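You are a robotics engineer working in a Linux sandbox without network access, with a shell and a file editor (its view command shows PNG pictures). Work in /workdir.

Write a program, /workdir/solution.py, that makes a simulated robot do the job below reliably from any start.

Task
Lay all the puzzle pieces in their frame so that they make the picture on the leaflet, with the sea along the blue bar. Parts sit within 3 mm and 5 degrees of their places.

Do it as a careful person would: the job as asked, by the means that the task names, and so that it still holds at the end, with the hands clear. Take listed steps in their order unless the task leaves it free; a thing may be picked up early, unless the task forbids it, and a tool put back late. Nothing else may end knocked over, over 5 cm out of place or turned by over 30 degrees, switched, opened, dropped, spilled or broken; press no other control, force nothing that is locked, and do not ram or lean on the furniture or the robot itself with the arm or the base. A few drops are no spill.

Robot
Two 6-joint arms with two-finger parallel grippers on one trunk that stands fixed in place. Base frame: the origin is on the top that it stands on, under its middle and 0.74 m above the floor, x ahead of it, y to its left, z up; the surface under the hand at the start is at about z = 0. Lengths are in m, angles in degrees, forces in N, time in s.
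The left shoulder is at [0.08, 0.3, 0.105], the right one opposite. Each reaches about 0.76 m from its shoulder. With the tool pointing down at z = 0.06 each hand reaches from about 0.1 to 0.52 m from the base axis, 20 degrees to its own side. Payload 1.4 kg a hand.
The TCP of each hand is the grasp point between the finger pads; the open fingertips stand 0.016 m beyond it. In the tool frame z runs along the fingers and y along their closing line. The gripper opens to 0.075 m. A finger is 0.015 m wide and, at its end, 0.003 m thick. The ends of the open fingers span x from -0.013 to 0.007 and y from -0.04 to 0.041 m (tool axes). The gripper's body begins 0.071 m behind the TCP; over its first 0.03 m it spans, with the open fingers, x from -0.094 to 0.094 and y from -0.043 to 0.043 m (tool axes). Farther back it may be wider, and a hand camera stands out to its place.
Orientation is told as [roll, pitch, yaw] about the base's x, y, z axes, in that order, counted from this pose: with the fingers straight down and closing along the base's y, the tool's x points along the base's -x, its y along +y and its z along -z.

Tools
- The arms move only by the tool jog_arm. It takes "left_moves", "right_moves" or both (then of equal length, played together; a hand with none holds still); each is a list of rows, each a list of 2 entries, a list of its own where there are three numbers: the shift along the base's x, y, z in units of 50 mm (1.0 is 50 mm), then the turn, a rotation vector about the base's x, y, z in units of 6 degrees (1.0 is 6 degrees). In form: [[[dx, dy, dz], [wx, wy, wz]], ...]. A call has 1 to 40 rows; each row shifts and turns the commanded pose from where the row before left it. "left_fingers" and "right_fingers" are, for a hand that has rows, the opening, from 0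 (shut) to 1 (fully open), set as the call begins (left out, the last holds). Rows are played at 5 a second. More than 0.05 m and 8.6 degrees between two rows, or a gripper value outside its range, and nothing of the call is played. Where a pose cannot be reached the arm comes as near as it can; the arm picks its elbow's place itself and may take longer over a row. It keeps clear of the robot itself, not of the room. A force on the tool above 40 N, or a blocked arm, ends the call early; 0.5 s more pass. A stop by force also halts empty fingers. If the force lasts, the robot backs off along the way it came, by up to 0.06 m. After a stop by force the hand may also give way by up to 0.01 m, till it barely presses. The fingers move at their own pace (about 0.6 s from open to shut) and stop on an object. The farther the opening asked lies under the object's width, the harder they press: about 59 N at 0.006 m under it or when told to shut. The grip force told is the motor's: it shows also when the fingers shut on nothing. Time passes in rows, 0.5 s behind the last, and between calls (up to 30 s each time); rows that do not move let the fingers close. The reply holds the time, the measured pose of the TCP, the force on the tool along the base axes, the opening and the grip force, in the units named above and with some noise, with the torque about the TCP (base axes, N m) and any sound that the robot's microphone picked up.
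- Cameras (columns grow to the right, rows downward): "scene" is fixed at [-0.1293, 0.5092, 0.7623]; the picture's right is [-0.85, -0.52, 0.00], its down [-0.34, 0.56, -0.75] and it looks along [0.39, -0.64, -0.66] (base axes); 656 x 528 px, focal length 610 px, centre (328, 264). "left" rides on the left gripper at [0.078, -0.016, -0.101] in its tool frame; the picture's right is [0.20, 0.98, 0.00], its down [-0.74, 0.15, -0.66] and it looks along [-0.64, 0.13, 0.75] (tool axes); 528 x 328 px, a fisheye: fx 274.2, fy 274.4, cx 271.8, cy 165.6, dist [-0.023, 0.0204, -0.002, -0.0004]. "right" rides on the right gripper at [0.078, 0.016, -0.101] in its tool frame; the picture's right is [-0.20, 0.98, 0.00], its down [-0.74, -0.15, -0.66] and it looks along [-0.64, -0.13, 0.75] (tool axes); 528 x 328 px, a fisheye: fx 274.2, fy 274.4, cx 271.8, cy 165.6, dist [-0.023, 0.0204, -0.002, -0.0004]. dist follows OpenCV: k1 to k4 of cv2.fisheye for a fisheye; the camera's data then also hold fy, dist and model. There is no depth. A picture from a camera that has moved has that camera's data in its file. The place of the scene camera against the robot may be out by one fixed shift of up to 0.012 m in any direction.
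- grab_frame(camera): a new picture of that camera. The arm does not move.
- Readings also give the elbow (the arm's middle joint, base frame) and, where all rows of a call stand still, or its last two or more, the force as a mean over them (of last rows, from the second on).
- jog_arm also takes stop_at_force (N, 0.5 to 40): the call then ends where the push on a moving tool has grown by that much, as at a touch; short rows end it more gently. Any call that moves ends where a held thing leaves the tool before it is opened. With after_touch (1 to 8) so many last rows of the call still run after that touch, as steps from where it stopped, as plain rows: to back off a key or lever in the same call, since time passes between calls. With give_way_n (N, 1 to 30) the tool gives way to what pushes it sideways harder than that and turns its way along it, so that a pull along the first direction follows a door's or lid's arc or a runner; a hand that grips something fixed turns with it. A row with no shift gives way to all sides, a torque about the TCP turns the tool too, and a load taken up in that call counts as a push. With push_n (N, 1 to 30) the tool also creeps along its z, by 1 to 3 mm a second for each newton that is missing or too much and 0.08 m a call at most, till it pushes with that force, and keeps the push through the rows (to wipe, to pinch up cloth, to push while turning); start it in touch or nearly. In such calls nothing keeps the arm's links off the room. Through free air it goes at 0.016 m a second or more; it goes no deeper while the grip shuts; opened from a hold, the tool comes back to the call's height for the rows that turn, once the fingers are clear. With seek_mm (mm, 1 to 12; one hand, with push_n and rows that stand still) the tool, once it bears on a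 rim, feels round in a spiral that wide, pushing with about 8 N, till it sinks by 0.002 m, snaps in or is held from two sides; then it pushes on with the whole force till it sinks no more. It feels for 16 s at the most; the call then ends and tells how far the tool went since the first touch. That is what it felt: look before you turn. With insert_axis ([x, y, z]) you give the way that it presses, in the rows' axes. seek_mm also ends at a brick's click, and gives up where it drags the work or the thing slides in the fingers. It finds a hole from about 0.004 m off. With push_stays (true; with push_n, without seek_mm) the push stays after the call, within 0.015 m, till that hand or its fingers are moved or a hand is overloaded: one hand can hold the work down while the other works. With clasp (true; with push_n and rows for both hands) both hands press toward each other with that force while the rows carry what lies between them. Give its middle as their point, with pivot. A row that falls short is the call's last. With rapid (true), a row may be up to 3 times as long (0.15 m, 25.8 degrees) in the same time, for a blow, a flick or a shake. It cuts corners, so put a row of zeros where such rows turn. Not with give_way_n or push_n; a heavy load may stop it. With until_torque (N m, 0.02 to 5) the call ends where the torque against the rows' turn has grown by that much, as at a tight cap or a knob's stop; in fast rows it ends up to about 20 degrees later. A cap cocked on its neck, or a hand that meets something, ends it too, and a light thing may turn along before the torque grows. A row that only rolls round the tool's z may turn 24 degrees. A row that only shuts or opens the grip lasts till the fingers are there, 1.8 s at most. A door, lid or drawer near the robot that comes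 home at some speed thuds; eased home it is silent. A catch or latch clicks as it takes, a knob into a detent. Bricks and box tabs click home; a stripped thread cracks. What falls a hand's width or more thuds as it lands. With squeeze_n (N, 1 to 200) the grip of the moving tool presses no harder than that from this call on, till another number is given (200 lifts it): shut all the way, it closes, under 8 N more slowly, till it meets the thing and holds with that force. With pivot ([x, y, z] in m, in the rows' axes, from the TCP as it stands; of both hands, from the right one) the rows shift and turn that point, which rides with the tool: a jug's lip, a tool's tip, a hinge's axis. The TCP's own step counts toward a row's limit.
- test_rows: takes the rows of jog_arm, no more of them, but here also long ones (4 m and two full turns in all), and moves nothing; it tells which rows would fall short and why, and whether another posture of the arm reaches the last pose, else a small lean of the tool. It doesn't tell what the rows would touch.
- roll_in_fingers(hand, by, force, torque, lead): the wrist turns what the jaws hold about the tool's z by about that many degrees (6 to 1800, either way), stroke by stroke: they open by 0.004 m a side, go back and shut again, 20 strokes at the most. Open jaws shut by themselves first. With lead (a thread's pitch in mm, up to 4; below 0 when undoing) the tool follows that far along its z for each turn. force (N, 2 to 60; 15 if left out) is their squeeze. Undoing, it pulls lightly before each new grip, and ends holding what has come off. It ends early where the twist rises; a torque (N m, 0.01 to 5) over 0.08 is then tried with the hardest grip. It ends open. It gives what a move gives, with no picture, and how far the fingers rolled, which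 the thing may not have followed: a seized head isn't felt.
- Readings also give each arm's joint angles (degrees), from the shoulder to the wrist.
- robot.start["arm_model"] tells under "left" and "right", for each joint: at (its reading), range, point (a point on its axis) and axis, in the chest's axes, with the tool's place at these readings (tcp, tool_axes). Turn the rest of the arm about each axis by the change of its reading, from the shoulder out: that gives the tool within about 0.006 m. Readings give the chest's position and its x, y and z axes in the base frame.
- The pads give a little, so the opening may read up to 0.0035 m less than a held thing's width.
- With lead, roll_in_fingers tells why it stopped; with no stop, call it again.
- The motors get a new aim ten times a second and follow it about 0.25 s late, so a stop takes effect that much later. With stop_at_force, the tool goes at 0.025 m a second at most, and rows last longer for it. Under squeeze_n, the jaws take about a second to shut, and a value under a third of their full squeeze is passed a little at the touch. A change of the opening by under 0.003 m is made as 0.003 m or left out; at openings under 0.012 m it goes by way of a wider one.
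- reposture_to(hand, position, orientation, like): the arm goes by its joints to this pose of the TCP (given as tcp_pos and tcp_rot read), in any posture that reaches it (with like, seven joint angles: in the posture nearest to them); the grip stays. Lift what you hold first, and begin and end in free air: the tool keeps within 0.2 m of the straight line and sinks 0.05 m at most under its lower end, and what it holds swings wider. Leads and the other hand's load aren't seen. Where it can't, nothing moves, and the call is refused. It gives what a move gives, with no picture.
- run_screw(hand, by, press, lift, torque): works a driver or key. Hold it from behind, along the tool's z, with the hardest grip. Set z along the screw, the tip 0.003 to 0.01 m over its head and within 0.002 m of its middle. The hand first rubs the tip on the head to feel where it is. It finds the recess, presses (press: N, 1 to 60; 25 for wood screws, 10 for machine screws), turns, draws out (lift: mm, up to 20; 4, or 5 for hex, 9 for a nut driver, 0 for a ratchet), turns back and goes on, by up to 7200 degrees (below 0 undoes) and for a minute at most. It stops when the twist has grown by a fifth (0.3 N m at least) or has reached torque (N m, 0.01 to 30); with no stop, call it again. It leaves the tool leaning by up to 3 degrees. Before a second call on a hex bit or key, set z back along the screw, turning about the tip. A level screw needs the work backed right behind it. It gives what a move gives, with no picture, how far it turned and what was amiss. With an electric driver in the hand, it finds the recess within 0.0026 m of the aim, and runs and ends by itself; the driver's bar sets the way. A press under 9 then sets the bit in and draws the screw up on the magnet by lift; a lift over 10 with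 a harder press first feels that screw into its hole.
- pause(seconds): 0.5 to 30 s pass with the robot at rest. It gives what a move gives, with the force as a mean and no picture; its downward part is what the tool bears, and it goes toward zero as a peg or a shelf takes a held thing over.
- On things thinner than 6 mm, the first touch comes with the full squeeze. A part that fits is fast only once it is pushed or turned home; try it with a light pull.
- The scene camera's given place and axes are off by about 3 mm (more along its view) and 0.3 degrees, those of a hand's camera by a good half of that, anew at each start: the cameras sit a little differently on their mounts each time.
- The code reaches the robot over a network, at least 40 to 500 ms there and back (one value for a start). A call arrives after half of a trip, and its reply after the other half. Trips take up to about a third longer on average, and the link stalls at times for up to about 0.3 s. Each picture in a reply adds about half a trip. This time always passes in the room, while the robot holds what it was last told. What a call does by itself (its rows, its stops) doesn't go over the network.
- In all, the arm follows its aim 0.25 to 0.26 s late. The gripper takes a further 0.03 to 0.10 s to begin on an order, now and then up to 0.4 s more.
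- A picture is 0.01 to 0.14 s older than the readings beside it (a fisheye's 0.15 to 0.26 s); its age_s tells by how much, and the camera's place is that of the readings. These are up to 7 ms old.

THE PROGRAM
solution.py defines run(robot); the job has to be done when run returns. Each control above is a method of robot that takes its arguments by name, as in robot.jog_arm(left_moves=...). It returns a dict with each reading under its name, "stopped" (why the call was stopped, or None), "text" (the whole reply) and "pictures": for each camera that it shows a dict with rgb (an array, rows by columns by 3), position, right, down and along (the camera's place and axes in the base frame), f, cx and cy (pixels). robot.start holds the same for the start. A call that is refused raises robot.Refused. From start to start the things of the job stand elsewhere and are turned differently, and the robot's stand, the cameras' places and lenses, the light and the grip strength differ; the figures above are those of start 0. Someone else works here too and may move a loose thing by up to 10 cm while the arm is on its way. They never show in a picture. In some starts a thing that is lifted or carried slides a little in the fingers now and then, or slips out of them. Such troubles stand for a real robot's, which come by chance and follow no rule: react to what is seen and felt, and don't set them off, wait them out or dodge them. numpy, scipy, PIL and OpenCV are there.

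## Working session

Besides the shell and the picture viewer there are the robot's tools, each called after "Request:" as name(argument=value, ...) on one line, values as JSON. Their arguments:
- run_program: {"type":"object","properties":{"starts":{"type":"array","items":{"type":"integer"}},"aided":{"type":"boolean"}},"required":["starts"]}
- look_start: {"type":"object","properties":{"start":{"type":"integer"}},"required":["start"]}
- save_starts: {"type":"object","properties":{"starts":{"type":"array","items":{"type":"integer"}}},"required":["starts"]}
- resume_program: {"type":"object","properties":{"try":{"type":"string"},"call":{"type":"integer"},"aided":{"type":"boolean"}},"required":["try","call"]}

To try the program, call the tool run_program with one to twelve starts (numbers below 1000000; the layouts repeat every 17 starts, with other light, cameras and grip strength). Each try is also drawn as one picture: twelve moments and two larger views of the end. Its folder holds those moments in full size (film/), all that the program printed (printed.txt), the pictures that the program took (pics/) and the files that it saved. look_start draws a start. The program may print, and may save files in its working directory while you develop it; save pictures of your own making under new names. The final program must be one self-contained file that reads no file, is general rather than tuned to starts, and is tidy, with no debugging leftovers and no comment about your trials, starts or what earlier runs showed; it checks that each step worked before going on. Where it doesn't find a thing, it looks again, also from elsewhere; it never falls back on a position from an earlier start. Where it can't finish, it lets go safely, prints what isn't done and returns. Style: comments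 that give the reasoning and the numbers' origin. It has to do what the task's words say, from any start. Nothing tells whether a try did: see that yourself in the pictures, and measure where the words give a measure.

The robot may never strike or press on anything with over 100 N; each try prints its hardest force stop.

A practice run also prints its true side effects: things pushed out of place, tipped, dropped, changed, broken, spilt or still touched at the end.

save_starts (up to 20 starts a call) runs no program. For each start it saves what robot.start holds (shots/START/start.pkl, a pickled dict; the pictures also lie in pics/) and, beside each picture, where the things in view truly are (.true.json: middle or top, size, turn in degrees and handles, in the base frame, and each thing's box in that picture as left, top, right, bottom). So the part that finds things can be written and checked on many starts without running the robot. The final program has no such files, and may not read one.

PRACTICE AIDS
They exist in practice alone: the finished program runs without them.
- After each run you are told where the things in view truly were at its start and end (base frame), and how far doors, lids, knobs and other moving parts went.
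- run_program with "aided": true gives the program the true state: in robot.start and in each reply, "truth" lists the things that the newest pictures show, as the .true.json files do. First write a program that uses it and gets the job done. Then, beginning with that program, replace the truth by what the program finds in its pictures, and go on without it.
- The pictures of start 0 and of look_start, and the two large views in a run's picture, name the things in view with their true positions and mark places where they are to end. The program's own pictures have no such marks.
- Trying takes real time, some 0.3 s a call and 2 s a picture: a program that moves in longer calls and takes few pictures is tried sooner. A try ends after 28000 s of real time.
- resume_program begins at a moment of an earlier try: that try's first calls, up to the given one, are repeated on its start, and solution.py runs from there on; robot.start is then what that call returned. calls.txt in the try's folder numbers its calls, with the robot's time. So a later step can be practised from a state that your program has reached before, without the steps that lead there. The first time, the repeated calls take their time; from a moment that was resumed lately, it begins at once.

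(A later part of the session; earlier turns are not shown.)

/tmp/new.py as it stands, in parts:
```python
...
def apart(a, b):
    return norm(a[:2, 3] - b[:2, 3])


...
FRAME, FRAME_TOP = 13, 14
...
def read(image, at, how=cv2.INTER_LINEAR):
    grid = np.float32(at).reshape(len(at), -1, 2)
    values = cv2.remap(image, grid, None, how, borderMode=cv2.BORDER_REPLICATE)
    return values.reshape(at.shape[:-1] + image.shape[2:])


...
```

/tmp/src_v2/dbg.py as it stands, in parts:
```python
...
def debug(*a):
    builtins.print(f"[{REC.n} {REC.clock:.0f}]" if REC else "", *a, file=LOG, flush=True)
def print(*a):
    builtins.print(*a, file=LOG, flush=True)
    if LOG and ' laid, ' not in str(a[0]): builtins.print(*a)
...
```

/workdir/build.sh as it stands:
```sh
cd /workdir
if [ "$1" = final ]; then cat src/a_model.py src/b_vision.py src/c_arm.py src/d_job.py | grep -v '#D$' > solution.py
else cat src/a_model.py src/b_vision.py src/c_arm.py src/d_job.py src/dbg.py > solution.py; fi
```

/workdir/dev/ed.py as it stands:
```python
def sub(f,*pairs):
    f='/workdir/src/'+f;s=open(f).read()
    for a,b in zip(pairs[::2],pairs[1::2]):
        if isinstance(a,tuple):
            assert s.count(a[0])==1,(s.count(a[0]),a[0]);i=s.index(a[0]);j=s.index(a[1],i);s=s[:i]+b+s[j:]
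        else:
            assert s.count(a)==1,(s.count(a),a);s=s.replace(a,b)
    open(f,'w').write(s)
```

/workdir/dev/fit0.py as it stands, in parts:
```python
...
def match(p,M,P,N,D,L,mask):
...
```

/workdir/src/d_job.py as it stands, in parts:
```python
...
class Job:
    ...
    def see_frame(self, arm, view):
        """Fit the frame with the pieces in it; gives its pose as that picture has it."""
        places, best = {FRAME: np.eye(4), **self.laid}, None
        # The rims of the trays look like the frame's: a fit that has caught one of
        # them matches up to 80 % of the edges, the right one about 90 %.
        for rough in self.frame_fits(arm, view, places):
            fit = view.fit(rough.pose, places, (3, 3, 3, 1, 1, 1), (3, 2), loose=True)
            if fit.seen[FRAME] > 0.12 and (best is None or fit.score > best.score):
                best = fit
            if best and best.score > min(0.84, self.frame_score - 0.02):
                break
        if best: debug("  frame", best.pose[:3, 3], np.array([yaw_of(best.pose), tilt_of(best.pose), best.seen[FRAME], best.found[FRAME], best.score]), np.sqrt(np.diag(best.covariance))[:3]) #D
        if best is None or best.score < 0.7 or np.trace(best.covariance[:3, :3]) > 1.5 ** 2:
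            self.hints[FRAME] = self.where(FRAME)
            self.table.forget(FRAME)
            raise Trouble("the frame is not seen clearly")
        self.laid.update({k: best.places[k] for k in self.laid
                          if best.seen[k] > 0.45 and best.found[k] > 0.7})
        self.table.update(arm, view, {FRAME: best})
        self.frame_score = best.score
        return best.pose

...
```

View /tmp/m.png

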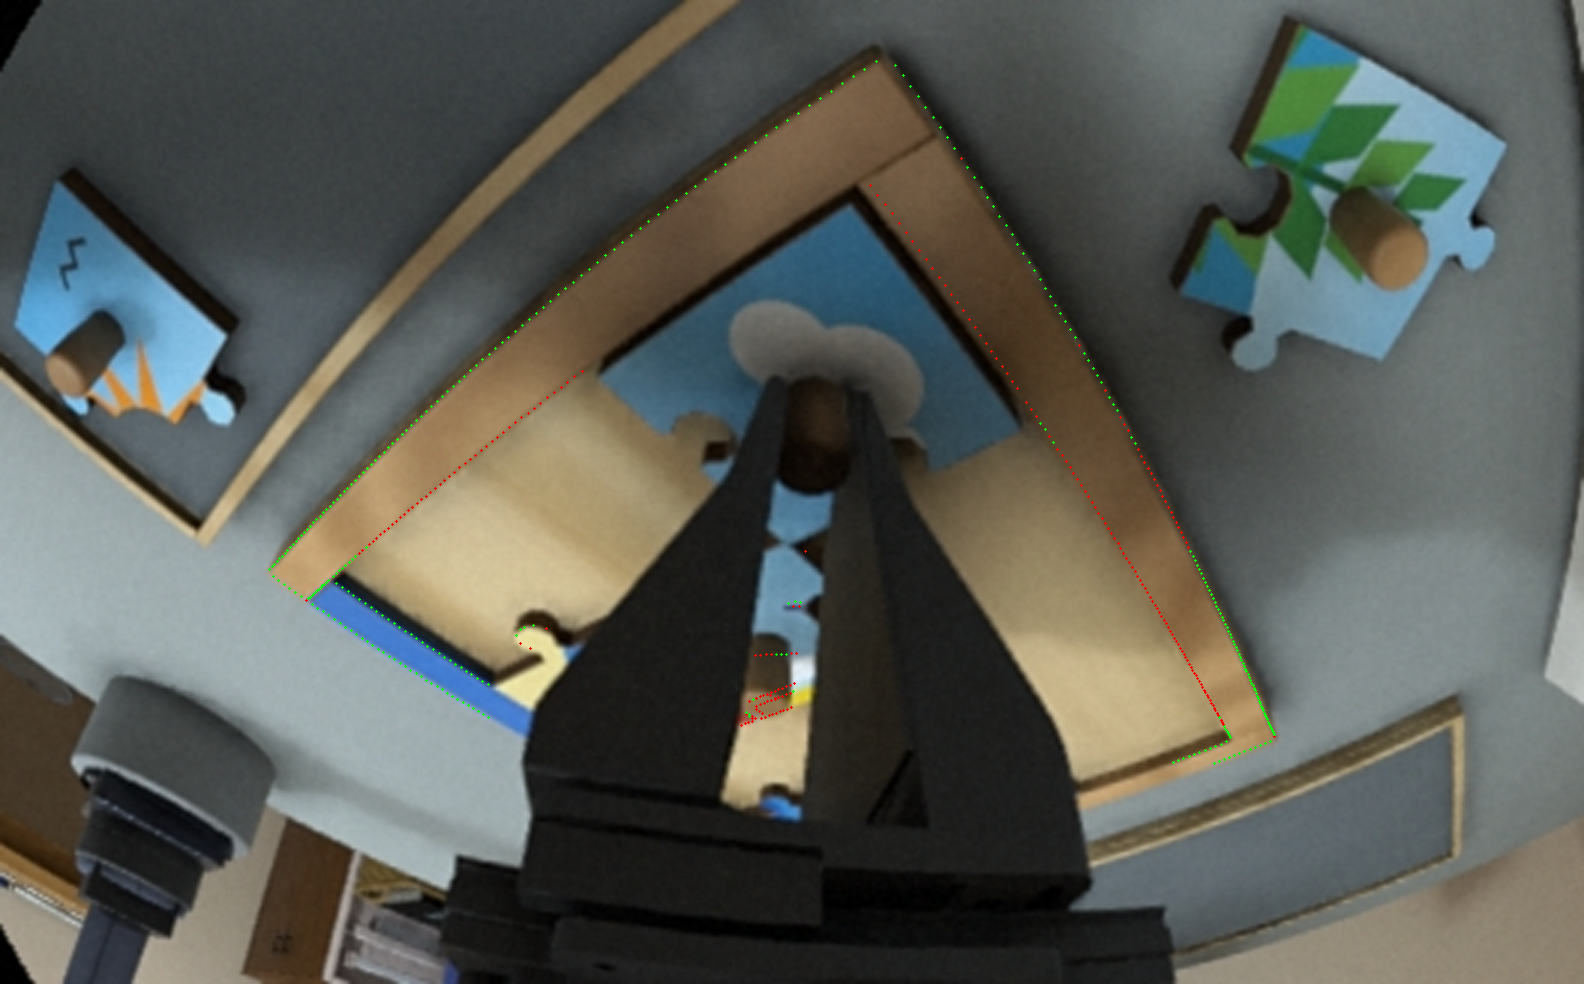

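```bash
cd /workdir && sed -n 205,279p src/a_model.py; grep -n "WOOD\|WALL\|FLOOR" src/*.py | head
```

```text
                    for a in np.linspace(0, np.pi / 2, 9)]
        else:
            cut.append(corner)
        for joint, way in (((k, k + step), 1), ((k + step, k), -1)):
            if joint in JOINTS:
                offset, scale = JOINTS[joint]
                cut += [out * (PITCH / 2 + way * u) + along * v + abs(along) * offset
                        for v, u in np.r_[TAB * (-1, 1), TAB[::-1]] * scale]
    after = unit(np.roll(cut, -1, 0) - cut)[:, ::-1] * (1, -1)
    before = np.roll(after, 1, 0)
    return cut - GAP / 2 * (before + after) / (1 + (before * after).sum(1, keepdims=True))


def neighbours(k):
    return [j for j in PIECES if 0 < norm(middle(j) - middle(k)) <= PITCH]


def depth_in(polygon, points):
    """How far each point lies inside the polygon (below 0: outside)."""
    polygon = np.float32(polygon)
    return np.array([cv2.pointPolygonTest(polygon, xy, True) for xy in points[:, :2].tolist()])


def sampled(line, spacing=1.3, closed=True):
    """Points along a line, kept off its corners, and the line's direction at each."""
    points, ways = [], []
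    for a, b in zip(line, np.roll(line, -1, 0) if closed else line[1:]):
        n = max(2, int(norm(b - a) / spacing))
        points += [a + (b - a) * i / n for i in range(1, n)]
        ways += [unit(b - a)] * (n - 1)
    return np.array(points), np.array(ways)


# Edge points with their direction, the colour on their left less that on their
# right, and whether a side wall drops away on their right.
Edges = namedtuple("Edges", "points ways steps walls")


def edges(points, ways, steps, wall=False, z=0):
    return Edges(with_z(points, z), with_z(ways), np.zeros((len(points), 3)) + steps,
                 np.full(len(points), wall))


def joined(parts):
    return Edges(*map(np.concatenate, zip(*parts)))


def piece_edges(k):
    points, ways = sampled(OUTLINES[k])
    inside = print_colour(points + ways[:, ::-1] * (-1, 1) + middle(k))
    rim = edges(points, ways, inside - SIDE_BROWN, wall=True)
    points, ways = map(np.concatenate, zip(*(sampled(shape) for _, shape in DRAWING)))
    left = ways[:, ::-1] * (-0.5, 0.5)
    steps = print_colour(points + left) - print_colour(points - left)
    keep = (norm(steps, axis=1) > 25) & (depth_in(OUTLINES[k], points - middle(k)) > 2)
    return joined([rim, edges(points[keep] - middle(k), ways[keep], steps[keep])])


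def frame_edges():
    parts = []
    for line in (box(*FRAME_OUTER), box(*FRAME_INNER)[::-1]):
        points, ways = sampled(line, 2)
        blue = depth_in(box(*BLUE_BAR), points) > -0.1
        parts.append(edges(points, ways, np.where(blue[:, None], BAR_BLUE, WOOD) - 40, wall=True))
    for end in np.roll(box(*BLUE_BAR), 1, 0).reshape(2, 2, 2):
        parts.append(edges(*sampled(end, closed=False), np.subtract(BAR_BLUE, WOOD)))
    return joined(parts)


OUTLINES = [outline(k) for k in PIECES]
EDGES = [piece_edges(k) for k in PIECES] + [frame_edges()]
# The knob with a margin, for masking what it hides.
KNOB = np.concatenate([with_z(oval(0, 0, KNOB_RADIUS + 2, KNOB_RADIUS + 2)[::3], z)
                       for z in (0, KNOB_HEIGHT)])

src/a_model.py:95:WOOD, BAR_BLUE, SIDE_BROWN = (175, 128, 78), (60, 115, 200), (60, 50, 40)
src/a_model.py:268:        parts.append(edges(points, ways, np.where(blue[:, None], BAR_BLUE, WOOD) - 40, wall=True))
src/a_model.py:270:        parts.append(edges(*sampled(end, closed=False), np.subtract(BAR_BLUE, WOOD)))
```

```bash
cd /workdir && cat > /tmp/e4.py <<'EOF'
import sys; sys.path.insert(0,'dev')
from ed import sub
sub('d_job.py',
'''        if best is None or best.score < 0.7 or np.trace(best.covariance[:3, :3]) > 1.5 ** 2:
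''','''        # From beyond a corner two inner walls do not show, and only two thirds can match.
        expected = best and FRAME in self.table and apart(best.pose, self.table[FRAME]) < 6
        enough = 0.55 if expected else 0.7
        if best is None or best.score < enough or np.trace(best.covariance[:3, :3]) > 1.5 ** 2:
''')
EOF
python3 /tmp/e4.py; bash build.sh
cat > dev/truth.py <<'EOF'
import sys,glob,re
import numpy as np
for d in sorted(glob.glob(sys.argv[1]+'*')):
    t=open(d+'/debug.txt').read()
    fr=[float(x) for x in re.findall(r'  frame \[.*?\] \[.*?([\d.]+) *\] \[',t)]
    gr=[float(x) for x in re.findall(r'  grip .* ([\d.]+) [\d.]+\n',t)]
    la=[float(x) for x in re.findall(r'laid, ([\d.]+)',t)]
    print(d,'frame min',min(fr),'grip min',min(gr),'laid max',max(la),'blocked',t.count('BLOCKED'),'moved',t.count('MOVED'),'stop',t.count('STOP'),'exc',t.count('EXC'),'replan',t.count('REPLAN'))
EOF
python3 dev/truth.py runs/018; python3 dev/truth.py runs/014
```

```text
runs/018_start1009 frame min 0.88 grip min 0.86 laid max 1.6 blocked 8 moved 0 stop 0 exc 0 replan 0
runs/018_start1014 frame min 0.83 grip min 0.72 laid max 1.6 blocked 4 moved 4 stop 0 exc 0 replan 0
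runs/018_start1023 frame min 0.85 grip min 0.81 laid max 1.2 blocked 1 moved 0 stop 0 exc 0 replan 0
runs/018_start1031 frame min 0.65 grip min 0.74 laid max 1.2 blocked 1 moved 0 stop 0 exc 0 replan 0
runs/018_start1048 frame min 0.75 grip min 0.77 laid max 2.1 blocked 0 moved 0 stop 0 exc 0 replan 0
runs/018_start1065 frame min 0.77 grip min 0.73 laid max 1.1 blocked 1 moved 2 stop 0 exc 0 replan 0
runs/018_start1082 frame min 0.71 grip min 0.71 laid max 1.3 blocked 0 moved 0 stop 0 exc 0 replan 0
runs/018_start1099 frame min 0.79 grip min 0.75 laid max 1.3 blocked 2 moved 1 stop 0 exc 0 replan 0
runs/014_start102 frame min 0.81 grip min 0.85 laid max 1.2 blocked 0 moved 0 stop 0 exc 0 replan 0
runs/014_start110 frame min 0.82 grip min 0.82 laid max 1.9 blocked 3 moved 0 stop 0 exc 0 replan 0
runs/014_start117 frame min 0.82 grip min 0.83 laid max 1.4 blocked 0 moved 0 stop 0 exc 0 replan 0
runs/014_start121 frame min 0.81 grip min 0.81 laid max 1.1 blocked 0 moved 0 stop 0 exc 0 replan 0
runs/014_start136 frame min 0.73 grip min 0.85 laid max 1.7 blocked 0 moved 1 stop 0 exc 0 replan 0
runs/014_start137 frame min 0.87 grip min 0.83 laid max 1.8 blocked 0 moved 0 stop 0 exc 0 replan 0
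runs/014_start139 frame min 0.83 grip min 0.74 laid max 1.7 blocked 4 moved 0 stop 0 exc 0 replan 0
runs/014_start141 frame min 0.89 grip min 0.85 laid max 1.2 blocked 0 moved 0 stop 0 exc 0 replan 0
runs/014_start146 frame min 0.88 grip min 0.85 laid max 1.7 blocked 0 moved 0 stop 0 exc 0 replan 0
runs/014_start148 frame min 0.76 grip min 0.86 laid max 1.6 blocked 2 moved 1 stop 0 exc 0 replan 0
runs/014_start149 frame min 0.85 grip min 0.75 laid max 1.5 blocked 0 moved 0 stop 0 exc 0 replan 0
runs/014_start152 frame min 0.82 grip min 0.81 laid max 1.0 blocked 2 moved 0 stop 0 exc 0 replan 0
```

Request:
run_program(starts=[2000,2001,2002,2003,2004,2005,2006,2007,2008,2009,2010,2011])

```text
start 2000: the program ran to its end; ended at 953 s after 453 calls; force stops 0; side effects: none; picture: runs/019_start2000/film.png
truly, at the start (base frame, m): puzzle frame middle [0.316, -0.1, 0.007], turned -90.0 degrees; puzzle piece middle [0.169, 0.327, 0.012], turned -12.0 degrees; puzzle piece middle [0.379, -0.389, 0.018], turned -37.0 degrees; puzzle piece middle [0.247, 0.214, 0.018], turned -169.0 degrees; puzzle piece middle [0.356, -0.548, 0.018], turned 129.0 degrees; puzzle piece middle [0.477, -0.05, 0.012], turned -138.0 degrees; puzzle piece middle [0.251, -0.362, 0.018], turned 6.0 degrees; puzzle piece middle [0.461, 0.184, 0.018], turned -91.0 degrees; puzzle piece middle [0.356, 0.092, 0.018], turned -4.0 degrees; puzzle piece middle [0.356, 0.19, 0.018], turned -6.0 degrees; puzzle piece middle [0.248, -0.547, 0.018], turned 5.0 degrees; puzzle piece middle [0.243, -0.449, 0.018], turned 4.0 degrees; puzzle piece middle [0.252, 0.092, 0.018], turned 0.0 degrees; round sun piece middle [0.392, 0.27, 0.018], turned -175.0 degrees; first puzzle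 tray middle [0.356, 0.19, 0.006], turned -90.0 degrees; second puzzle tray middle [0.347, -0.444, 0.006], turned -87.0 degrees
truly, at the end (base frame, m): puzzle frame middle [0.316, -0.1, 0.007], turned -90.0 degrees; puzzle piece middle [0.268, -0.016, 0.02], turned -91.0 degrees; puzzle piece middle [0.261, -0.065, 0.02], turned -90.0 degrees; puzzle piece middle [0.267, -0.122, 0.02], turned -90.0 degrees; puzzle piece middle [0.261, -0.178, 0.02], turned -90.0 degrees; puzzle piece middle [0.323, -0.023, 0.02], turned -90.0 degrees; puzzle piece middle [0.311, -0.078, 0.02], turned -90.0 degrees; puzzle piece middle [0.323, -0.134, 0.02], turned -90.0 degrees; puzzle piece middle [0.311, -0.184, 0.02], turned -90.0 degrees; puzzle piece middle [0.373, -0.016, 0.02], turned -90.0 degrees; puzzle piece middle [0.367, -0.066, 0.02], turned -90.0 degrees; puzzle piece middle [0.372, -0.122, 0.02], turned -90.0 degrees; puzzle piece middle [0.367, -0.178, 0.02], turned -90.0 degrees; round sun piece middle [0.344, -0.156, 0.02], turned -37.0 degrees; second puzzle tray middle [0.347, -0.444, 0.006], turned -87.0 degrees; first puzzle tray middle [0.357, 0.19, 0.006], turned -90.0 degrees
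the puzzle is laid
real 1137 cpu 104 calls 453 clock 952.6

start 2001: the program ran to its end; ended at 864 s after 436 calls; force stops 0; side effects: none; picture: runs/019_start2001/film.png
truly, at the start (base frame, m): puzzle frame middle [0.32, -0.206, 0.007], turned -90.0 degrees; puzzle piece middle [0.303, 0.182, 0.018], turned -137.0 degrees; puzzle piece middle [0.448, -0.598, 0.018], turned -82.0 degrees; puzzle piece middle [0.115, 0.123, 0.012], turned 177.0 degrees; puzzle piece middle [0.356, -0.499, 0.018], turned -6.0 degrees; puzzle piece middle [0.402, -0.415, 0.018], turned -172.0 degrees; puzzle piece middle [0.271, -0.412, 0.018], turned 2.0 degrees; puzzle piece middle [0.461, 0.084, 0.018], turned -91.0 degrees; puzzle piece middle [0.356, -0.008, 0.018], turned -4.0 degrees; puzzle piece middle [0.356, 0.09, 0.018], turned -6.0 degrees; puzzle piece middle [0.118, -0.439, 0.012], turned 160.0 degrees; puzzle piece middle [0.141, -0.564, 0.012], turned 65.0 degrees; puzzle piece middle [0.252, -0.008, 0.018], turned 0.0 degrees; round sun piece middle [0.44, 0.189, 0.018], turned 96.0 degrees; first puzzle tray middle [0.356, 0.09, 0.006], turned -90.0 degrees; second puzzle tray middle [0.361, -0.5, 0.006], turned -91.0 degrees
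truly, at the end (base frame, m): puzzle frame middle [0.32, -0.206, 0.007], turned -90.0 degrees; puzzle piece middle [0.271, -0.122, 0.02], turned -90.0 degrees; puzzle piece middle [0.264, -0.171, 0.02], turned -90.0 degrees; puzzle piece middle [0.27, -0.228, 0.02], turned -90.0 degrees; puzzle piece middle [0.264, -0.285, 0.02], turned -90.0 degrees; puzzle piece middle [0.326, -0.128, 0.02], turned -90.0 degrees; puzzle piece middle [0.314, -0.184, 0.02], turned -90.0 degrees; puzzle piece middle [0.327, -0.239, 0.02], turned -90.0 degrees; puzzle piece middle [0.314, -0.289, 0.02], turned -90.0 degrees; puzzle piece middle [0.376, -0.122, 0.02], turned -90.0 degrees; puzzle piece middle [0.37, -0.171, 0.02], turned -90.0 degrees; puzzle piece middle [0.376, -0.227, 0.02], turned -90.0 degrees; puzzle piece middle [0.37, -0.284, 0.02], turned -90.0 degrees; round sun piece middle [0.347, -0.261, 0.02], turned 27.0 degrees; second puzzle tray middle [0.361, -0.5, 0.006], turned -91.0 degrees
the puzzle is laid
real 1069 cpu 105 calls 436 clock 863.6

start 2002: the program ran to its end; ended at 745 s after 352 calls; force stops 0; side effects: none; picture: runs/019_start2002/film.png
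truly, at the start (base frame, m): puzzle frame middle [0.316, 0.25, 0.007], turned -90.0 degrees; puzzle piece middle [0.093, 0.568, 0.012], turned 173.0 degrees; puzzle piece middle [0.468, -0.137, 0.018], turned 86.0 degrees; puzzle piece middle [0.263, 0.534, 0.018], turned 175.0 degrees; puzzle piece middle [0.374, -0.1, 0.018], turned 15.0 degrees; puzzle piece middle [0.407, 0.057, 0.018], turned 116.0 degrees; puzzle piece middle [0.264, 0.046, 0.018], turned 3.0 degrees; puzzle piece middle [0.451, 0.525, 0.018], turned 142.0 degrees; puzzle piece middle [0.356, 0.442, 0.018], turned -4.0 degrees; puzzle piece middle [0.356, 0.54, 0.018], turned -6.0 degrees; puzzle piece middle [0.141, -0.04, 0.012], turned -27.0 degrees; puzzle piece middle [0.251, -0.04, 0.018], turned 2.0 degrees; puzzle piece middle [0.252, 0.442, 0.018], turned 0.0 degrees; round sun piece middle [0.455, 0.61, 0.018], turned -68.0 degrees; first puzzle tray middle [0.356, 0.54, 0.006], turned -90.0 degrees; second puzzle tray middle [0.356, -0.04, 0.006], turned -90.0 degrees
truly, at the end (base frame, m): puzzle frame middle [0.316, 0.25, 0.007], turned -90.0 degrees; puzzle piece middle [0.268, 0.334, 0.02], turned -90.0 degrees; puzzle piece middle [0.261, 0.285, 0.02], turned -90.0 degrees; puzzle piece middle [0.267, 0.228, 0.02], turned -90.0 degrees; puzzle piece middle [0.261, 0.172, 0.02], turned -90.0 degrees; puzzle piece middle [0.323, 0.329, 0.02], turned -90.0 degrees; puzzle piece middle [0.311, 0.273, 0.02], turned -90.0 degrees; puzzle piece middle [0.323, 0.217, 0.02], turned -90.0 degrees; puzzle piece middle [0.311, 0.167, 0.02], turned -90.0 degrees; puzzle piece middle [0.373, 0.334, 0.02], turned -90.0 degrees; puzzle piece middle [0.366, 0.285, 0.02], turned -90.0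 degrees; puzzle piece middle [0.372, 0.229, 0.02], turned -90.0 degrees; puzzle piece middle [0.367, 0.173, 0.02], turned -89.0 degrees; round sun piece middle [0.345, 0.194, 0.02], turned 19.0 degrees; first puzzle tray middle [0.356, 0.54, 0.006], turned -90.0 degrees; box of coloured card middle [-0.005, -0.58, 0.029], turned -180.0 degrees
the puzzle is laid
real 911 cpu 88 calls 352 clock 744.8

start 2003: the program ran to its end; ended at 1043 s after 517 calls; force stops 0; side effects: none; picture: runs/019_start2003/film.png
truly, at the start (base frame, m): puzzle frame middle [0.316, 0.15, 0.007], turned -90.0 degrees; puzzle piece middle [0.098, 0.43, 0.012], turned -162.0 degrees; puzzle piece middle [0.42, -0.11, 0.018], turned -24.0 degrees; puzzle piece middle [0.274, 0.442, 0.018], turned 175.0 degrees; puzzle piece middle [0.418, -0.222, 0.018], turned 158.0 degrees; puzzle piece middle [0.48, 0.062, 0.012], turned 3.0 degrees; puzzle piece middle [0.264, -0.054, 0.018], turned 3.0 degrees; puzzle piece middle [0.467, 0.535, 0.018], turned 104.0 degrees; puzzle piece middle [0.476, 0.152, 0.012], turned -103.0 degrees; puzzle piece middle [0.367, 0.448, 0.018], turned -6.0 degrees; puzzle piece middle [0.282, -0.18, 0.018], turned -80.0 degrees; puzzle piece middle [0.04, -0.151, 0.012], turned -84.0 degrees; puzzle piece middle [0.263, 0.351, 0.018], turned 0.0 degrees; round sun piece middle [0.445, 0.415, 0.018], turned -94.0 degrees; first puzzle tray middle [0.367, 0.448, 0.006], turned -90.0 degrees; second puzzle tray middle [0.356, -0.14, 0.006], turned -90.0 degrees
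truly, at the end (base frame, m): puzzle frame middle [0.316, 0.15, 0.007], turned -90.0 degrees; puzzle piece middle [0.268, 0.234, 0.02], turned -90.0 degrees; puzzle piece middle [0.262, 0.185, 0.02], turned -90.0 degrees; puzzle piece middle [0.267, 0.128, 0.02], turned -90.0 degrees; puzzle piece middle [0.322, 0.229, 0.02], turned -90.0 degrees; puzzle piece middle [0.312, 0.173, 0.02], turned -90.0 degrees; puzzle piece middle [0.324, 0.117, 0.02], turned -90.0 degrees; puzzle piece middle [0.312, 0.066, 0.02], turned -90.0 degrees; puzzle piece middle [0.373, 0.234, 0.02], turned -90.0 degrees; puzzle piece middle [0.367, 0.185, 0.02], turned -90.0 degrees; puzzle piece middle [0.373, 0.129, 0.02], turned -90.0 degrees; puzzle piece middle [0.367, 0.072, 0.02], turned -90.0 degrees; round sun piece middle [0.346, 0.095, 0.02], turned -74.0 degrees; first puzzle tray middle [0.367, 0.448, 0.006], turned -90.0 degrees; box of coloured card middle [-0.005, -0.68, 0.029], turned -180.0 degrees; second puzzle tray middle [0.356, -0.14, 0.006], turned -90.0 degrees
the puzzle is laid
real 1188 cpu 123 calls 517 clock 1043.3

start 2004: the program ran to its end; ended at 685 s after 377 calls; force stops 0; side effects: none; picture: runs/019_start2004/film.png
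truly, at the start (base frame, m): puzzle frame middle [0.316, -0.2, 0.007], turned -90.0 degrees; puzzle piece middle [0.281, 0.171, 0.018], turned -105.0 degrees; puzzle piece middle [0.468, -0.459, 0.018], turned 87.0 degrees; puzzle piece middle [0.147, 0.114, 0.012], turned 73.0 degrees; puzzle piece middle [0.347, -0.539, 0.018], turned -128.0 degrees; puzzle piece middle [0.362, -0.392, 0.018], turned -3.0 degrees; puzzle piece middle [0.248, -0.406, 0.018], turned 11.0 degrees; puzzle piece middle [0.48, 0.036, 0.018], turned -56.0 degrees; puzzle piece middle [0.356, -0.008, 0.018], turned -4.0 degrees; puzzle piece middle [0.345, 0.084, 0.018], turned 18.0 degrees; puzzle piece middle [0.069, -0.522, 0.012], turned -41.0 degrees; puzzle piece middle [0.251, -0.49, 0.018], turned 2.0 degrees; puzzle piece middle [0.252, -0.008, 0.018], turned 0.0 degrees; round sun piece middle [0.441, 0.126, 0.018], turned 92.0 degrees; first puzzle tray middle [0.356, 0.09, 0.006], turned -90.0 degrees; second puzzle tray middle [0.356, -0.49, 0.006], turned -90.0 degrees
truly, at the end (base frame, m): puzzle frame middle [0.316, -0.2, 0.007], turned -90.0 degrees; puzzle piece middle [0.268, -0.116, 0.02], turned -90.0 degrees; puzzle piece middle [0.261, -0.166, 0.02], turned -90.0 degrees; puzzle piece middle [0.267, -0.222, 0.02], turned -90.0 degrees; puzzle piece middle [0.261, -0.278, 0.02], turned -90.0 degrees; puzzle piece middle [0.323, -0.122, 0.02], turned -90.0 degrees; puzzle piece middle [0.311, -0.177, 0.02], turned -90.0 degrees; puzzle piece middle [0.323, -0.233, 0.02], turned -90.0 degrees; puzzle piece middle [0.311, -0.283, 0.02], turned -89.0 degrees; puzzle piece middle [0.374, -0.116, 0.02], turned -90.0 degrees; puzzle piece middle [0.367, -0.165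, 0.02], turned -90.0 degrees; puzzle piece middle [0.373, -0.221, 0.02], turned -90.0 degrees; puzzle piece middle [0.367, -0.278, 0.02], turned -90.0 degrees; round sun piece middle [0.344, -0.255, 0.02], turned -158.0 degrees; second puzzle tray middle [0.356, -0.49, 0.006], turned -90.0 degrees
piece 0: it does not lie right
the puzzle is laid
real 844 cpu 63 calls 377 clock 685.3

start 2005: the program ran to its end; ended at 887 s after 476 calls; force stops 0; side effects: none; picture: runs/019_start2005/film.png
truly, at the start (base frame, m): puzzle frame middle [0.316, -0.2, 0.007], turned -90.0 degrees; puzzle piece middle [0.289, 0.195, 0.018], turned -8.0 degrees; puzzle piece middle [0.412, -0.6, 0.018], turned 17.0 degrees; puzzle piece middle [0.099, 0.073, 0.012], turned -14.0 degrees; puzzle piece middle [0.356, -0.494, 0.018], turned -8.0 degrees; puzzle piece middle [0.459, -0.414, 0.018], turned 168.0 degrees; puzzle piece middle [0.273, -0.405, 0.018], turned 1.0 degrees; puzzle piece middle [0.461, 0.084, 0.018], turned -91.0 degrees; puzzle piece middle [0.356, -0.008, 0.018], turned -4.0 degrees; puzzle piece middle [0.356, 0.09, 0.018], turned -6.0 degrees; puzzle piece middle [0.248, -0.598, 0.018], turned 41.0 degrees; puzzle piece middle [0.258, -0.491, 0.018], turned 0.0 degrees; puzzle piece middle [0.252, -0.008, 0.018], turned 0.0 degrees; round sun piece middle [0.356, 0.175, 0.018], turned -90.0 degrees; second puzzle tray middle [0.362, -0.494, 0.006], turned -92.0 degrees; first puzzle tray middle [0.356, 0.09, 0.006], turned -90.0 degrees
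truly, at the end (base frame, m): puzzle frame middle [0.316, -0.2, 0.007], turned -90.0 degrees; puzzle piece middle [0.268, -0.117, 0.02], turned -90.0 degrees; puzzle piece middle [0.261, -0.166, 0.02], turned -90.0 degrees; puzzle piece middle [0.267, -0.223, 0.02], turned -90.0 degrees; puzzle piece middle [0.261, -0.279, 0.02], turned -90.0 degrees; puzzle piece middle [0.323, -0.122, 0.02], turned -90.0 degrees; puzzle piece middle [0.311, -0.178, 0.02], turned -90.0 degrees; puzzle piece middle [0.324, -0.234, 0.02], turned -90.0 degrees; puzzle piece middle [0.311, -0.284, 0.02], turned -90.0 degrees; puzzle piece middle [0.373, -0.116, 0.02], turned -90.0 degrees; puzzle piece middle [0.368, -0.166, 0.02], turned -90.0 degrees; puzzle piece middle [0.373, -0.222, 0.02], turned -90.0 degrees; puzzle piece middle [0.368, -0.279, 0.02], turned -90.0 degrees; round sun piece middle [0.345, -0.257, 0.02], turned 22.0 degrees; second puzzle tray middle [0.362, -0.494, 0.006], turned -92.0 degrees
the puzzle is laid
real 1048 cpu 112 calls 476 clock 887.2

start 2006: the program ran to its end; ended at 860 s after 421 calls; force stops 0; side effects: none; picture: runs/019_start2006/film.png
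truly, at the start (base frame, m): puzzle frame middle [0.266, -0.25, 0.007], turned -90.0 degrees; puzzle piece middle [0.208, 0.139, 0.018], turned -1.0 degrees; puzzle piece middle [0.337, -0.542, 0.018], turned -133.0 degrees; puzzle piece middle [0.213, 0.034, 0.018], turned 175.0 degrees; puzzle piece middle [0.355, -0.644, 0.018], turned 99.0 degrees; puzzle piece middle [0.423, -0.232, 0.012], turned -96.0 degrees; puzzle piece middle [0.221, -0.53, 0.018], turned -46.0 degrees; puzzle piece middle [0.436, 0.021, 0.018], turned -45.0 degrees; puzzle piece middle [0.306, -0.058, 0.018], turned -4.0 degrees; puzzle piece middle [0.306, 0.04, 0.018], turned -6.0 degrees; puzzle piece middle [0.086, -0.651, 0.012], turned 93.0 degrees; puzzle piece middle [0.063, -0.462, 0.012], turned -176.0 degrees; puzzle piece middle [0.202, -0.058, 0.018], turned 0.0 degrees; round sun piece middle [0.314, 0.136, 0.018], turned 16.0 degrees; puzzle leaflet middle [0.586, -0.25, 0.133], turned -90.0 degrees; first puzzle tray middle [0.306, 0.04, 0.006], turned -90.0 degrees
truly, at the end (base frame, m): puzzle frame middle [0.266, -0.25, 0.007], turned -90.0 degrees; puzzle piece middle [0.218, -0.166, 0.02], turned -90.0 degrees; puzzle piece middle [0.211, -0.215, 0.02], turned -90.0 degrees; puzzle piece middle [0.217, -0.272, 0.02], turned -90.0 degrees; puzzle piece middle [0.212, -0.328, 0.02], turned -90.0 degrees; puzzle piece middle [0.273, -0.173, 0.02], turned -90.0 degrees; puzzle piece middle [0.261, -0.228, 0.02], turned -90.0 degrees; puzzle piece middle [0.273, -0.284, 0.02], turned -90.0 degrees; puzzle piece middle [0.261, -0.334, 0.02], turned -90.0 degrees; puzzle piece middle [0.323, -0.167, 0.02], turned -90.0 degrees; puzzle piece middle [0.317, -0.216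, 0.02], turned -90.0 degrees; puzzle piece middle [0.323, -0.271, 0.02], turned -90.0 degrees; puzzle piece middle [0.317, -0.328, 0.02], turned -90.0 degrees; round sun piece middle [0.295, -0.306, 0.02], turned 155.0 degrees; second puzzle tray middle [0.306, -0.54, 0.006], turned -90.0 degrees
the puzzle is laid
real 1032 cpu 82 calls 421 clock 860.1

start 2007: the program ran to its end; ended at 799 s after 423 calls; force stops 0; side effects: none; picture: runs/019_start2007/film.png
truly, at the start (base frame, m): puzzle frame middle [0.316, 0.15, 0.007], turned -90.0 degrees; puzzle piece middle [0.123, 0.464, 0.012], turned 94.0 degrees; puzzle piece middle [0.457, -0.117, 0.018], turned 78.0 degrees; puzzle piece middle [0.274, 0.499, 0.018], turned 165.0 degrees; puzzle piece middle [0.382, -0.201, 0.018], turned -170.0 degrees; puzzle piece middle [0.371, -0.053, 0.018], turned -4.0 degrees; puzzle piece middle [0.273, -0.062, 0.018], turned 1.0 degrees; puzzle piece middle [0.473, 0.451, 0.018], turned -156.0 degrees; puzzle piece middle [0.365, 0.349, 0.018], turned -4.0 degrees; puzzle piece middle [0.366, 0.446, 0.018], turned -6.0 degrees; puzzle piece middle [0.293, -0.244, 0.018], turned 1.0 degrees; puzzle piece middle [0.125, -0.134, 0.012], turned -140.0 degrees; puzzle piece middle [0.262, 0.349, 0.018], turned 0.0 degrees; round sun piece middle [0.425, 0.554, 0.018], turned 35.0 degrees; second puzzle tray middle [0.363, -0.15, 0.006], turned -91.0 degrees; first puzzle tray middle [0.366, 0.446, 0.006], turned -90.0 degrees
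truly, at the end (base frame, m): puzzle frame middle [0.316, 0.15, 0.007], turned -90.0 degrees; puzzle piece middle [0.268, 0.234, 0.02], turned -90.0 degrees; puzzle piece middle [0.261, 0.185, 0.02], turned -90.0 degrees; puzzle piece middle [0.267, 0.128, 0.02], turned -90.0 degrees; puzzle piece middle [0.261, 0.073, 0.02], turned -90.0 degrees; puzzle piece middle [0.324, 0.228, 0.02], turned -90.0 degrees; puzzle piece middle [0.312, 0.173, 0.02], turned -90.0 degrees; puzzle piece middle [0.324, 0.117, 0.02], turned -90.0 degrees; puzzle piece middle [0.312, 0.067, 0.02], turned -90.0 degrees; puzzle piece middle [0.374, 0.234, 0.02], turned -90.0 degrees; puzzle piece middle [0.367, 0.184, 0.02], turned -90.0 degrees; puzzle piece middle [0.373, 0.129, 0.02], turned -90.0 degrees; puzzle piece middle [0.367, 0.073, 0.02], turned -90.0 degrees; round sun piece middle [0.345, 0.095, 0.02], turned 146.0 degrees; first puzzle tray middle [0.366, 0.446, 0.006], turned -90.0 degrees; box of coloured card middle [-0.005, -0.68, 0.029], turned -180.0 degrees
the puzzle is laid
real 979 cpu 95 calls 423 clock 799.2

start 2008: the program ran to its end; ended at 812 s after 390 calls; force stops 0; side effects: none; picture: runs/019_start2008/film.png
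truly, at the start (base frame, m): puzzle frame middle [0.316, 0.25, 0.007], turned -90.0 degrees; puzzle piece middle [0.265, 0.659, 0.018], turned -1.0 degrees; puzzle piece middle [0.454, -0.001, 0.018], turned 81.0 degrees; puzzle piece middle [0.269, 0.554, 0.018], turned 174.0 degrees; puzzle piece middle [0.338, -0.14, 0.018], turned 107.0 degrees; puzzle piece middle [0.362, 0.058, 0.018], turned -3.0 degrees; puzzle piece middle [0.249, -0.009, 0.018], turned -92.0 degrees; puzzle piece middle [0.464, 0.596, 0.018], turned 99.0 degrees; puzzle piece middle [0.36, 0.461, 0.018], turned -5.0 degrees; puzzle piece middle [0.361, 0.559, 0.018], turned -6.0 degrees; puzzle piece middle [0.252, -0.138, 0.018], turned 2.0 degrees; puzzle piece middle [0.123, 0.024, 0.012], turned 119.0 degrees; puzzle piece middle [0.256, 0.462, 0.018], turned -1.0 degrees; round sun piece middle [0.333, 0.639, 0.018], turned -61.0 degrees; first puzzle tray middle [0.361, 0.559, 0.006], turned -91.0 degrees; second puzzle tray middle [0.356, -0.04, 0.006], turned -90.0 degrees
truly, at the end (base frame, m): puzzle frame middle [0.316, 0.25, 0.007], turned -90.0 degrees; puzzle piece middle [0.268, 0.334, 0.02], turned -90.0 degrees; puzzle piece middle [0.261, 0.285, 0.02], turned -90.0 degrees; puzzle piece middle [0.267, 0.228, 0.02], turned -90.0 degrees; puzzle piece middle [0.261, 0.173, 0.02], turned -90.0 degrees; puzzle piece middle [0.323, 0.328, 0.02], turned -90.0 degrees; puzzle piece middle [0.311, 0.272, 0.02], turned -90.0 degrees; puzzle piece middle [0.323, 0.217, 0.02], turned -90.0 degrees; puzzle piece middle [0.311, 0.166, 0.02], turned -89.0 degrees; puzzle piece middle [0.373, 0.333, 0.02], turned -90.0 degrees; puzzle piece middle [0.367, 0.285, 0.02], turned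 -90.0 degrees; puzzle piece middle [0.372, 0.229, 0.02], turned -90.0 degrees; puzzle piece middle [0.367, 0.173, 0.02], turned -90.0 degrees; round sun piece middle [0.345, 0.194, 0.02], turned 70.0 degrees; first puzzle tray middle [0.361, 0.559, 0.006], turned -91.0 degrees; box of coloured card middle [-0.005, -0.58, 0.029], turned -180.0 degrees
piece 12: it does not lie right
the puzzle is laid
real 1063 cpu 100 calls 390 clock 811.9

start 2009: the program ran to its end; ended at 838 s after 408 calls; force stops 0; side effects: none; picture: runs/019_start2009/film.png
truly, at the start (base frame, m): puzzle frame middle [0.266, 0.2, 0.007], turned -90.0 degrees; puzzle piece middle [0.208, 0.589, 0.018], turned -1.0 degrees; puzzle piece middle [0.395, -0.095, 0.018], turned -2.0 degrees; puzzle piece middle [0.081, 0.468, 0.012], turned -9.0 degrees; puzzle piece middle [0.294, -0.182, 0.018], turned -58.0 degrees; puzzle piece middle [0.306, -0.001, 0.018], turned 0.0 degrees; puzzle piece middle [0.208, -0.017, 0.018], turned 5.0 degrees; puzzle piece middle [0.411, 0.484, 0.018], turned -91.0 degrees; puzzle piece middle [0.425, 0.128, 0.012], turned 176.0 degrees; puzzle piece middle [0.318, 0.433, 0.018], turned 29.0 degrees; puzzle piece middle [0.204, -0.202, 0.018], turned 5.0 degrees; puzzle piece middle [0.199, -0.104, 0.018], turned 4.0 degrees; puzzle piece middle [0.202, 0.392, 0.018], turned 0.0 degrees; round sun piece middle [0.347, 0.575, 0.018], turned -75.0 degrees; first puzzle tray middle [0.306, 0.49, 0.006], turned -90.0 degrees; second puzzle tray middle [0.304, -0.099, 0.006], turned -88.0 degrees
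truly, at the end (base frame, m): puzzle frame middle [0.266, 0.2, 0.007], turned -90.0 degrees; puzzle piece middle [0.218, 0.285, 0.02], turned -90.0 degrees; puzzle piece middle [0.211, 0.235, 0.02], turned -90.0 degrees; puzzle piece middle [0.217, 0.179, 0.02], turned -90.0 degrees; puzzle piece middle [0.211, 0.123, 0.02], turned -90.0 degrees; puzzle piece middle [0.273, 0.278, 0.02], turned -90.0 degrees; puzzle piece middle [0.261, 0.223, 0.02], turned -90.0 degrees; puzzle piece middle [0.273, 0.167, 0.02], turned -90.0 degrees; puzzle piece middle [0.261, 0.116, 0.02], turned -90.0 degrees; puzzle piece middle [0.323, 0.284, 0.02], turned -90.0 degrees; puzzle piece middle [0.316, 0.235, 0.02], turned -90.0 degrees; puzzle piece middle [0.322, 0.18, 0.02], turned -89.0 degrees; puzzle piece middle [0.317, 0.123, 0.02], turned -89.0 degrees; round sun piece middle [0.294, 0.144, 0.02], turned 18.0 degrees; first puzzle tray middle [0.306, 0.49, 0.006], turned -90.0 degrees; box of coloured card middle [-0.055, -0.63, 0.029], turned -180.0 degrees
piece 3: it is not under the hand
piece 10: it does not go into its hole
the puzzle is laid
real 1020 cpu 74 calls 408 clock 837.6

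start 2010: the program ran to its end; ended at 859 s after 381 calls; force stops 0; side effects: none; picture: runs/019_start2010/film.png
truly, at the start (base frame, m): puzzle frame middle [0.266, -0.25, 0.007], turned -90.0 degrees; puzzle piece middle [0.112, 0.141, 0.012], turned -151.0 degrees; puzzle piece middle [0.359, -0.531, 0.018], turned -98.0 degrees; puzzle piece middle [0.213, 0.034, 0.018], turned 175.0 degrees; puzzle piece middle [0.286, -0.558, 0.018], turned 88.0 degrees; puzzle piece middle [0.312, -0.442, 0.018], turned -3.0 degrees; puzzle piece middle [0.214, -0.454, 0.018], turned 3.0 degrees; puzzle piece middle [0.397, -0.027, 0.018], turned 166.0 degrees; puzzle piece middle [0.306, -0.058, 0.018], turned -4.0 degrees; puzzle piece middle [0.306, 0.04, 0.018], turned -6.0 degrees; puzzle piece middle [0.202, -0.638, 0.018], turned 2.0 degrees; puzzle piece middle [0.044, -0.469, 0.012], turned 58.0 degrees; puzzle piece middle [0.202, -0.058, 0.018], turned 0.0 degrees; round sun piece middle [0.34, 0.131, 0.018], turned -78.0 degrees; second puzzle tray middle [0.306, -0.54, 0.006], turned -90.0 degrees; first puzzle tray middle [0.306, 0.04, 0.006], turned -90.0 degrees
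truly, at the end (base frame, m): puzzle frame middle [0.266, -0.25, 0.007], turned -90.0 degrees; puzzle piece middle [0.218, -0.166, 0.02], turned -90.0 degrees; puzzle piece middle [0.211, -0.215, 0.02], turned -90.0 degrees; puzzle piece middle [0.217, -0.273, 0.02], turned -90.0 degrees; puzzle piece middle [0.212, -0.328, 0.02], turned -90.0 degrees; puzzle piece middle [0.272, -0.172, 0.02], turned -90.0 degrees; puzzle piece middle [0.261, -0.228, 0.02], turned -90.0 degrees; puzzle piece middle [0.273, -0.284, 0.02], turned -89.0 degrees; puzzle piece middle [0.261, -0.334, 0.02], turned -90.0 degrees; puzzle piece middle [0.322, -0.167, 0.02], turned -90.0 degrees; puzzle piece middle [0.317, -0.216, 0.02], turned -90.0 degrees; puzzle piece middle [0.322, -0.272, 0.02], turned -90.0 degrees; puzzle piece middle [0.316, -0.328, 0.02], turned -90.0 degrees; round sun piece middle [0.295, -0.306, 0.02], turned 73.0 degrees; second puzzle tray middle [0.306, -0.54, 0.006], turned -90.0 degrees
the puzzle is laid
real 1017 cpu 72 calls 381 clock 859.3

start 2011: the program ran to its end; ended at 757 s after 412 calls; force stops 0; side effects: none; picture: runs/019_start2011/film.png
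truly, at the start (base frame, m): puzzle frame middle [0.316, -0.2, 0.007], turned -90.0 degrees; puzzle piece middle [0.287, 0.162, 0.018], turned -91.0 degrees; puzzle piece middle [0.438, -0.492, 0.018], turned 119.0 degrees; puzzle piece middle [0.153, 0.217, 0.012], turned 11.0 degrees; puzzle piece middle [0.365, -0.595, 0.018], turned -74.0 degrees; puzzle piece middle [0.353, -0.404, 0.018], turned -7.0 degrees; puzzle piece middle [0.254, -0.407, 0.018], turned -1.0 degrees; puzzle piece middle [0.451, 0.155, 0.018], turned 84.0 degrees; puzzle piece middle [0.356, -0.008, 0.018], turned -4.0 degrees; puzzle piece middle [0.356, 0.09, 0.018], turned -6.0 degrees; puzzle piece middle [0.228, -0.59, 0.018], turned -2.0 degrees; puzzle piece middle [0.235, -0.493, 0.018], turned -3.0 degrees; puzzle piece middle [0.252, -0.008, 0.018], turned 0.0 degrees; round sun piece middle [0.423, 0.08, 0.018], turned -39.0 degrees; second puzzle tray middle [0.339, -0.5, 0.006], turned -94.0 degrees; first puzzle tray middle [0.356, 0.09, 0.006], turned -90.0 degrees
truly, at the end (base frame, m): puzzle frame middle [0.316, -0.2, 0.007], turned -90.0 degrees; puzzle piece middle [0.268, -0.117, 0.02], turned -90.0 degrees; puzzle piece middle [0.261, -0.166, 0.02], turned -90.0 degrees; puzzle piece middle [0.267, -0.222, 0.02], turned -90.0 degrees; puzzle piece middle [0.261, -0.278, 0.02], turned -90.0 degrees; puzzle piece middle [0.323, -0.122, 0.02], turned -90.0 degrees; puzzle piece middle [0.311, -0.178, 0.02], turned -90.0 degrees; puzzle piece middle [0.323, -0.234, 0.02], turned -90.0 degrees; puzzle piece middle [0.311, -0.284, 0.02], turned -90.0 degrees; puzzle piece middle [0.374, -0.116, 0.02], turned -90.0 degrees; puzzle piece middle [0.367, -0.165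, 0.02], turned -90.0 degrees; puzzle piece middle [0.372, -0.221, 0.02], turned -90.0 degrees; puzzle piece middle [0.367, -0.277, 0.02], turned -90.0 degrees; round sun piece middle [0.344, -0.256, 0.02], turned -59.0 degrees; second puzzle tray middle [0.339, -0.5, 0.006], turned -94.0 degrees
the puzzle is laid
real 978 cpu 69 calls 412 clock 756.8
```

```bash
cd /workdir && python3 dev/truth.py runs/019; for s in 2004 2008; do grep -v " test \| go \| trim " runs/019_start$s/debug.txt | grep -B7 -A4 "not lie right" | cut -c1-170; echo; done; grep -v " test " runs/019_start2009/debug.txt | grep -B3 -A7 "not under" | cut -c1-150; ls runs/019_start2003/pics/*.png | tail -4
```

```text
runs/019_start2000 frame min 0.8 grip min 0.78 laid max 1.5 blocked 0 moved 0 stop 1 exc 0 replan 0
runs/019_start2001 frame min 0.74 grip min 0.85 laid max 1.1 blocked 1 moved 1 stop 0 exc 0 replan 0
runs/019_start2002 frame min 0.88 grip min 0.79 laid max 1.9 blocked 0 moved 0 stop 0 exc 0 replan 0
runs/019_start2003 frame min 0.85 grip min 0.81 laid max 1.1 blocked 3 moved 0 stop 0 exc 0 replan 0
runs/019_start2004 frame min 0.88 grip min 0.8 laid max 1.4 blocked 0 moved 0 stop 0 exc 0 replan 0
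runs/019_start2005 frame min 0.86 grip min 0.75 laid max 1.0 blocked 2 moved 1 stop 0 exc 0 replan 0
runs/019_start2006 frame min 0.9 grip min 0.83 laid max 0.9 blocked 0 moved 1 stop 0 exc 0 replan 0
runs/019_start2007 frame min 0.76 grip min 0.79 laid max 1.0 blocked 0 moved 0 stop 0 exc 0 replan 0
runs/019_start2008 frame min 0.84 grip min 0.82 laid max 1.4 blocked 0 moved 0 stop 0 exc 0 replan 0
runs/019_start2009 frame min 0.86 grip min 0.84 laid max 1.8 blocked 3 moved 1 stop 0 exc 0 replan 0
runs/019_start2010 frame min 0.86 grip min 0.83 laid max 1.3 blocked 1 moved 0 stop 0 exc 0 replan 0
runs/019_start2011 frame min 0.84 grip min 0.73 laid max 1.6 blocked 3 moved 0 stop 0 exc 0 replan 0
[25 50]   dip 1.84 dq [ 0.01  0.09  0.15 -0.15 -0.01  0.02] lead 1.36
[26 50]   grip 0 [ 0.08  0.06 -0.11  0.25 -0.11  0.12] [-0.59 -0.09 18.73] 0.99 11.5
[26 50]   frame [ 308.89 -200.     13.49] [-89.18   0.26   0.48   0.89   0.89] [0.07 0.07 0.2 ]
[26 50]   IN after 3 height 3.7 top 4.4 [-0.06 -0.    3.71 -1.16  0.29 -0.2 ]
[29 53]   frame [ 307.6  -200.66   12.08] [-89.06   1.36   0.57   0.94   0.94] [0.08 0.07 0.65]
[29 53]   laid? 0 [ 0.42  0.15 -0.32] [0.8  0.98 0.79 4.65 5.54]
[29 53]   look 7:1.00 0:0.98 off [ 0.16  0.31 -0.21  1.8  -1.26  1.85]
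piece 0: it does not lie right
[35 61]   look 11:0.99 7:0.99 8:0.98 0:0.96 6:0.90 off [ 0.15  0.53 -0.46  1.8  -1.26  1.6 ]
[36 61] PICK 0 right [ 253.69 -117.17   15.04] q [ 37.32   9.34  24.96 -36.16   1.26 -38.43] lean 0
[38 69]   knob miss [-0.94  1.27 -0.22] 0.98
[40 71] LAY 0 right [ 252.97 -116.57   14.  ] q [ 37.66   9.4   25.2  -36.39   1.27 -38.3 ]

[349 739]   dip 1.37 dq [-0.02 -0.08 -0.07  0.19  0.04  0.03] lead 1.46
[350 739]   grip 12 [-2.79  0.61  5.93 -0.06  0.23  0.  ] [-0.7   0.66 25.41] 0.96 11.6
[350 739]   frame [339.32 251.71  13.88] [-88.84   0.24   0.55   0.89   0.91] [0.11 0.06 0.09]
[350 739]   IN after 8 height -1.0 top -1.0 [  -3.48   -0.28   -1.03   -0.34    0.17 -150.44]
[353 743]   frame [339.08 251.84  14.02] [-88.89   0.3    0.59   0.88   0.92] [0.1  0.1  0.09]
[353 743]   laid? 12 [-3.43 -0.38  0.  ] [ 0.76  1.    0.16 -4.01 -3.96]
[353 743]   look 12:1.00 off [ 1.13  0.24 -1.54 -3.35 -0.34  1.37]
piece 12: it does not lie right
[359 752]   look 12:1.00 off [ 1.13  0.24 -1.54 -3.35 -0.34  1.37]
[360 752] PICK 12 left [367.58 198.44   9.48] q [-11.78  17.18  17.84 -30.37   0.34  69.27] lean 0
[362 761]   knob miss [ 1.42 -0.01 -0.09] 1.0
[364 764] LAY 12 left [368.07 196.96  13.92] q [-11.38  15.02  19.62 -30.32   0.28  79.99]

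[56 123]   look 9:0.99 3:0.77 5:0.97 10:0.96 off [-0.52  0.38 -0.84  0.31  1.09 -0.8 ]
[57 123] PICK 3 left [ 293.04 -190.4    13.91] q [-51.92  56.52 -39.54 -23.66 -26.24 106.54] lean 26
[58 131]   go l [ 296.32 -186.25   33.34] err [ 0.19 -0.28 -2.1  -0.03 -0.05 -0.04] dq [-0.01  0.12  0.25 -0.42  0.02 -0.04] X
piece 3: it is not under the hand
[61 136]   go l [ 296.51 -186.53   75.  ] err [-0.24  0.01 -3.78  0.19  0.08 -0.19] dq [-0.02  0.3   0.25 -0.26  0.03 -0.19] 
[64 141]   go l [200.63 -13.83  75.  ] err [-1.18  0.56 -0.23  0.25 -0.23 -0.55] dq [-0.3  -0.06  0.09  0.07  0.33 -0.25] 
[65 141]   MOVED 3 [70.84  3.88 -1.42 -0.61 -0.56 -0.74]
[65 141]   look 9:1.00 10:0.99 5:0.98 3:0.96 off [-0.43  0.33 -0.79  0.37  1.13 -0.84]
[66 141] PICK 5 left [199.83 -13.46  12.92] q [-58.68  21.9    9.65 -31.46  -1.13  64.92] lean 0
[67 148]   go l [201.32 -13.33  33.92] err [ 0.19  0.15 -1.04  0.09  0.05  0.06] dq [ 0.04  0.15  0.05 -0.09  0.    0.02] X
[68 148]   knob miss [-0.6  -0.99 -2.43] 0.94
runs/019_start2003/pics/556_left.png
runs/019_start2003/pics/560_left.png
runs/019_start2003/pics/564_left.png
runs/019_start2003/pics/568_left.png
```

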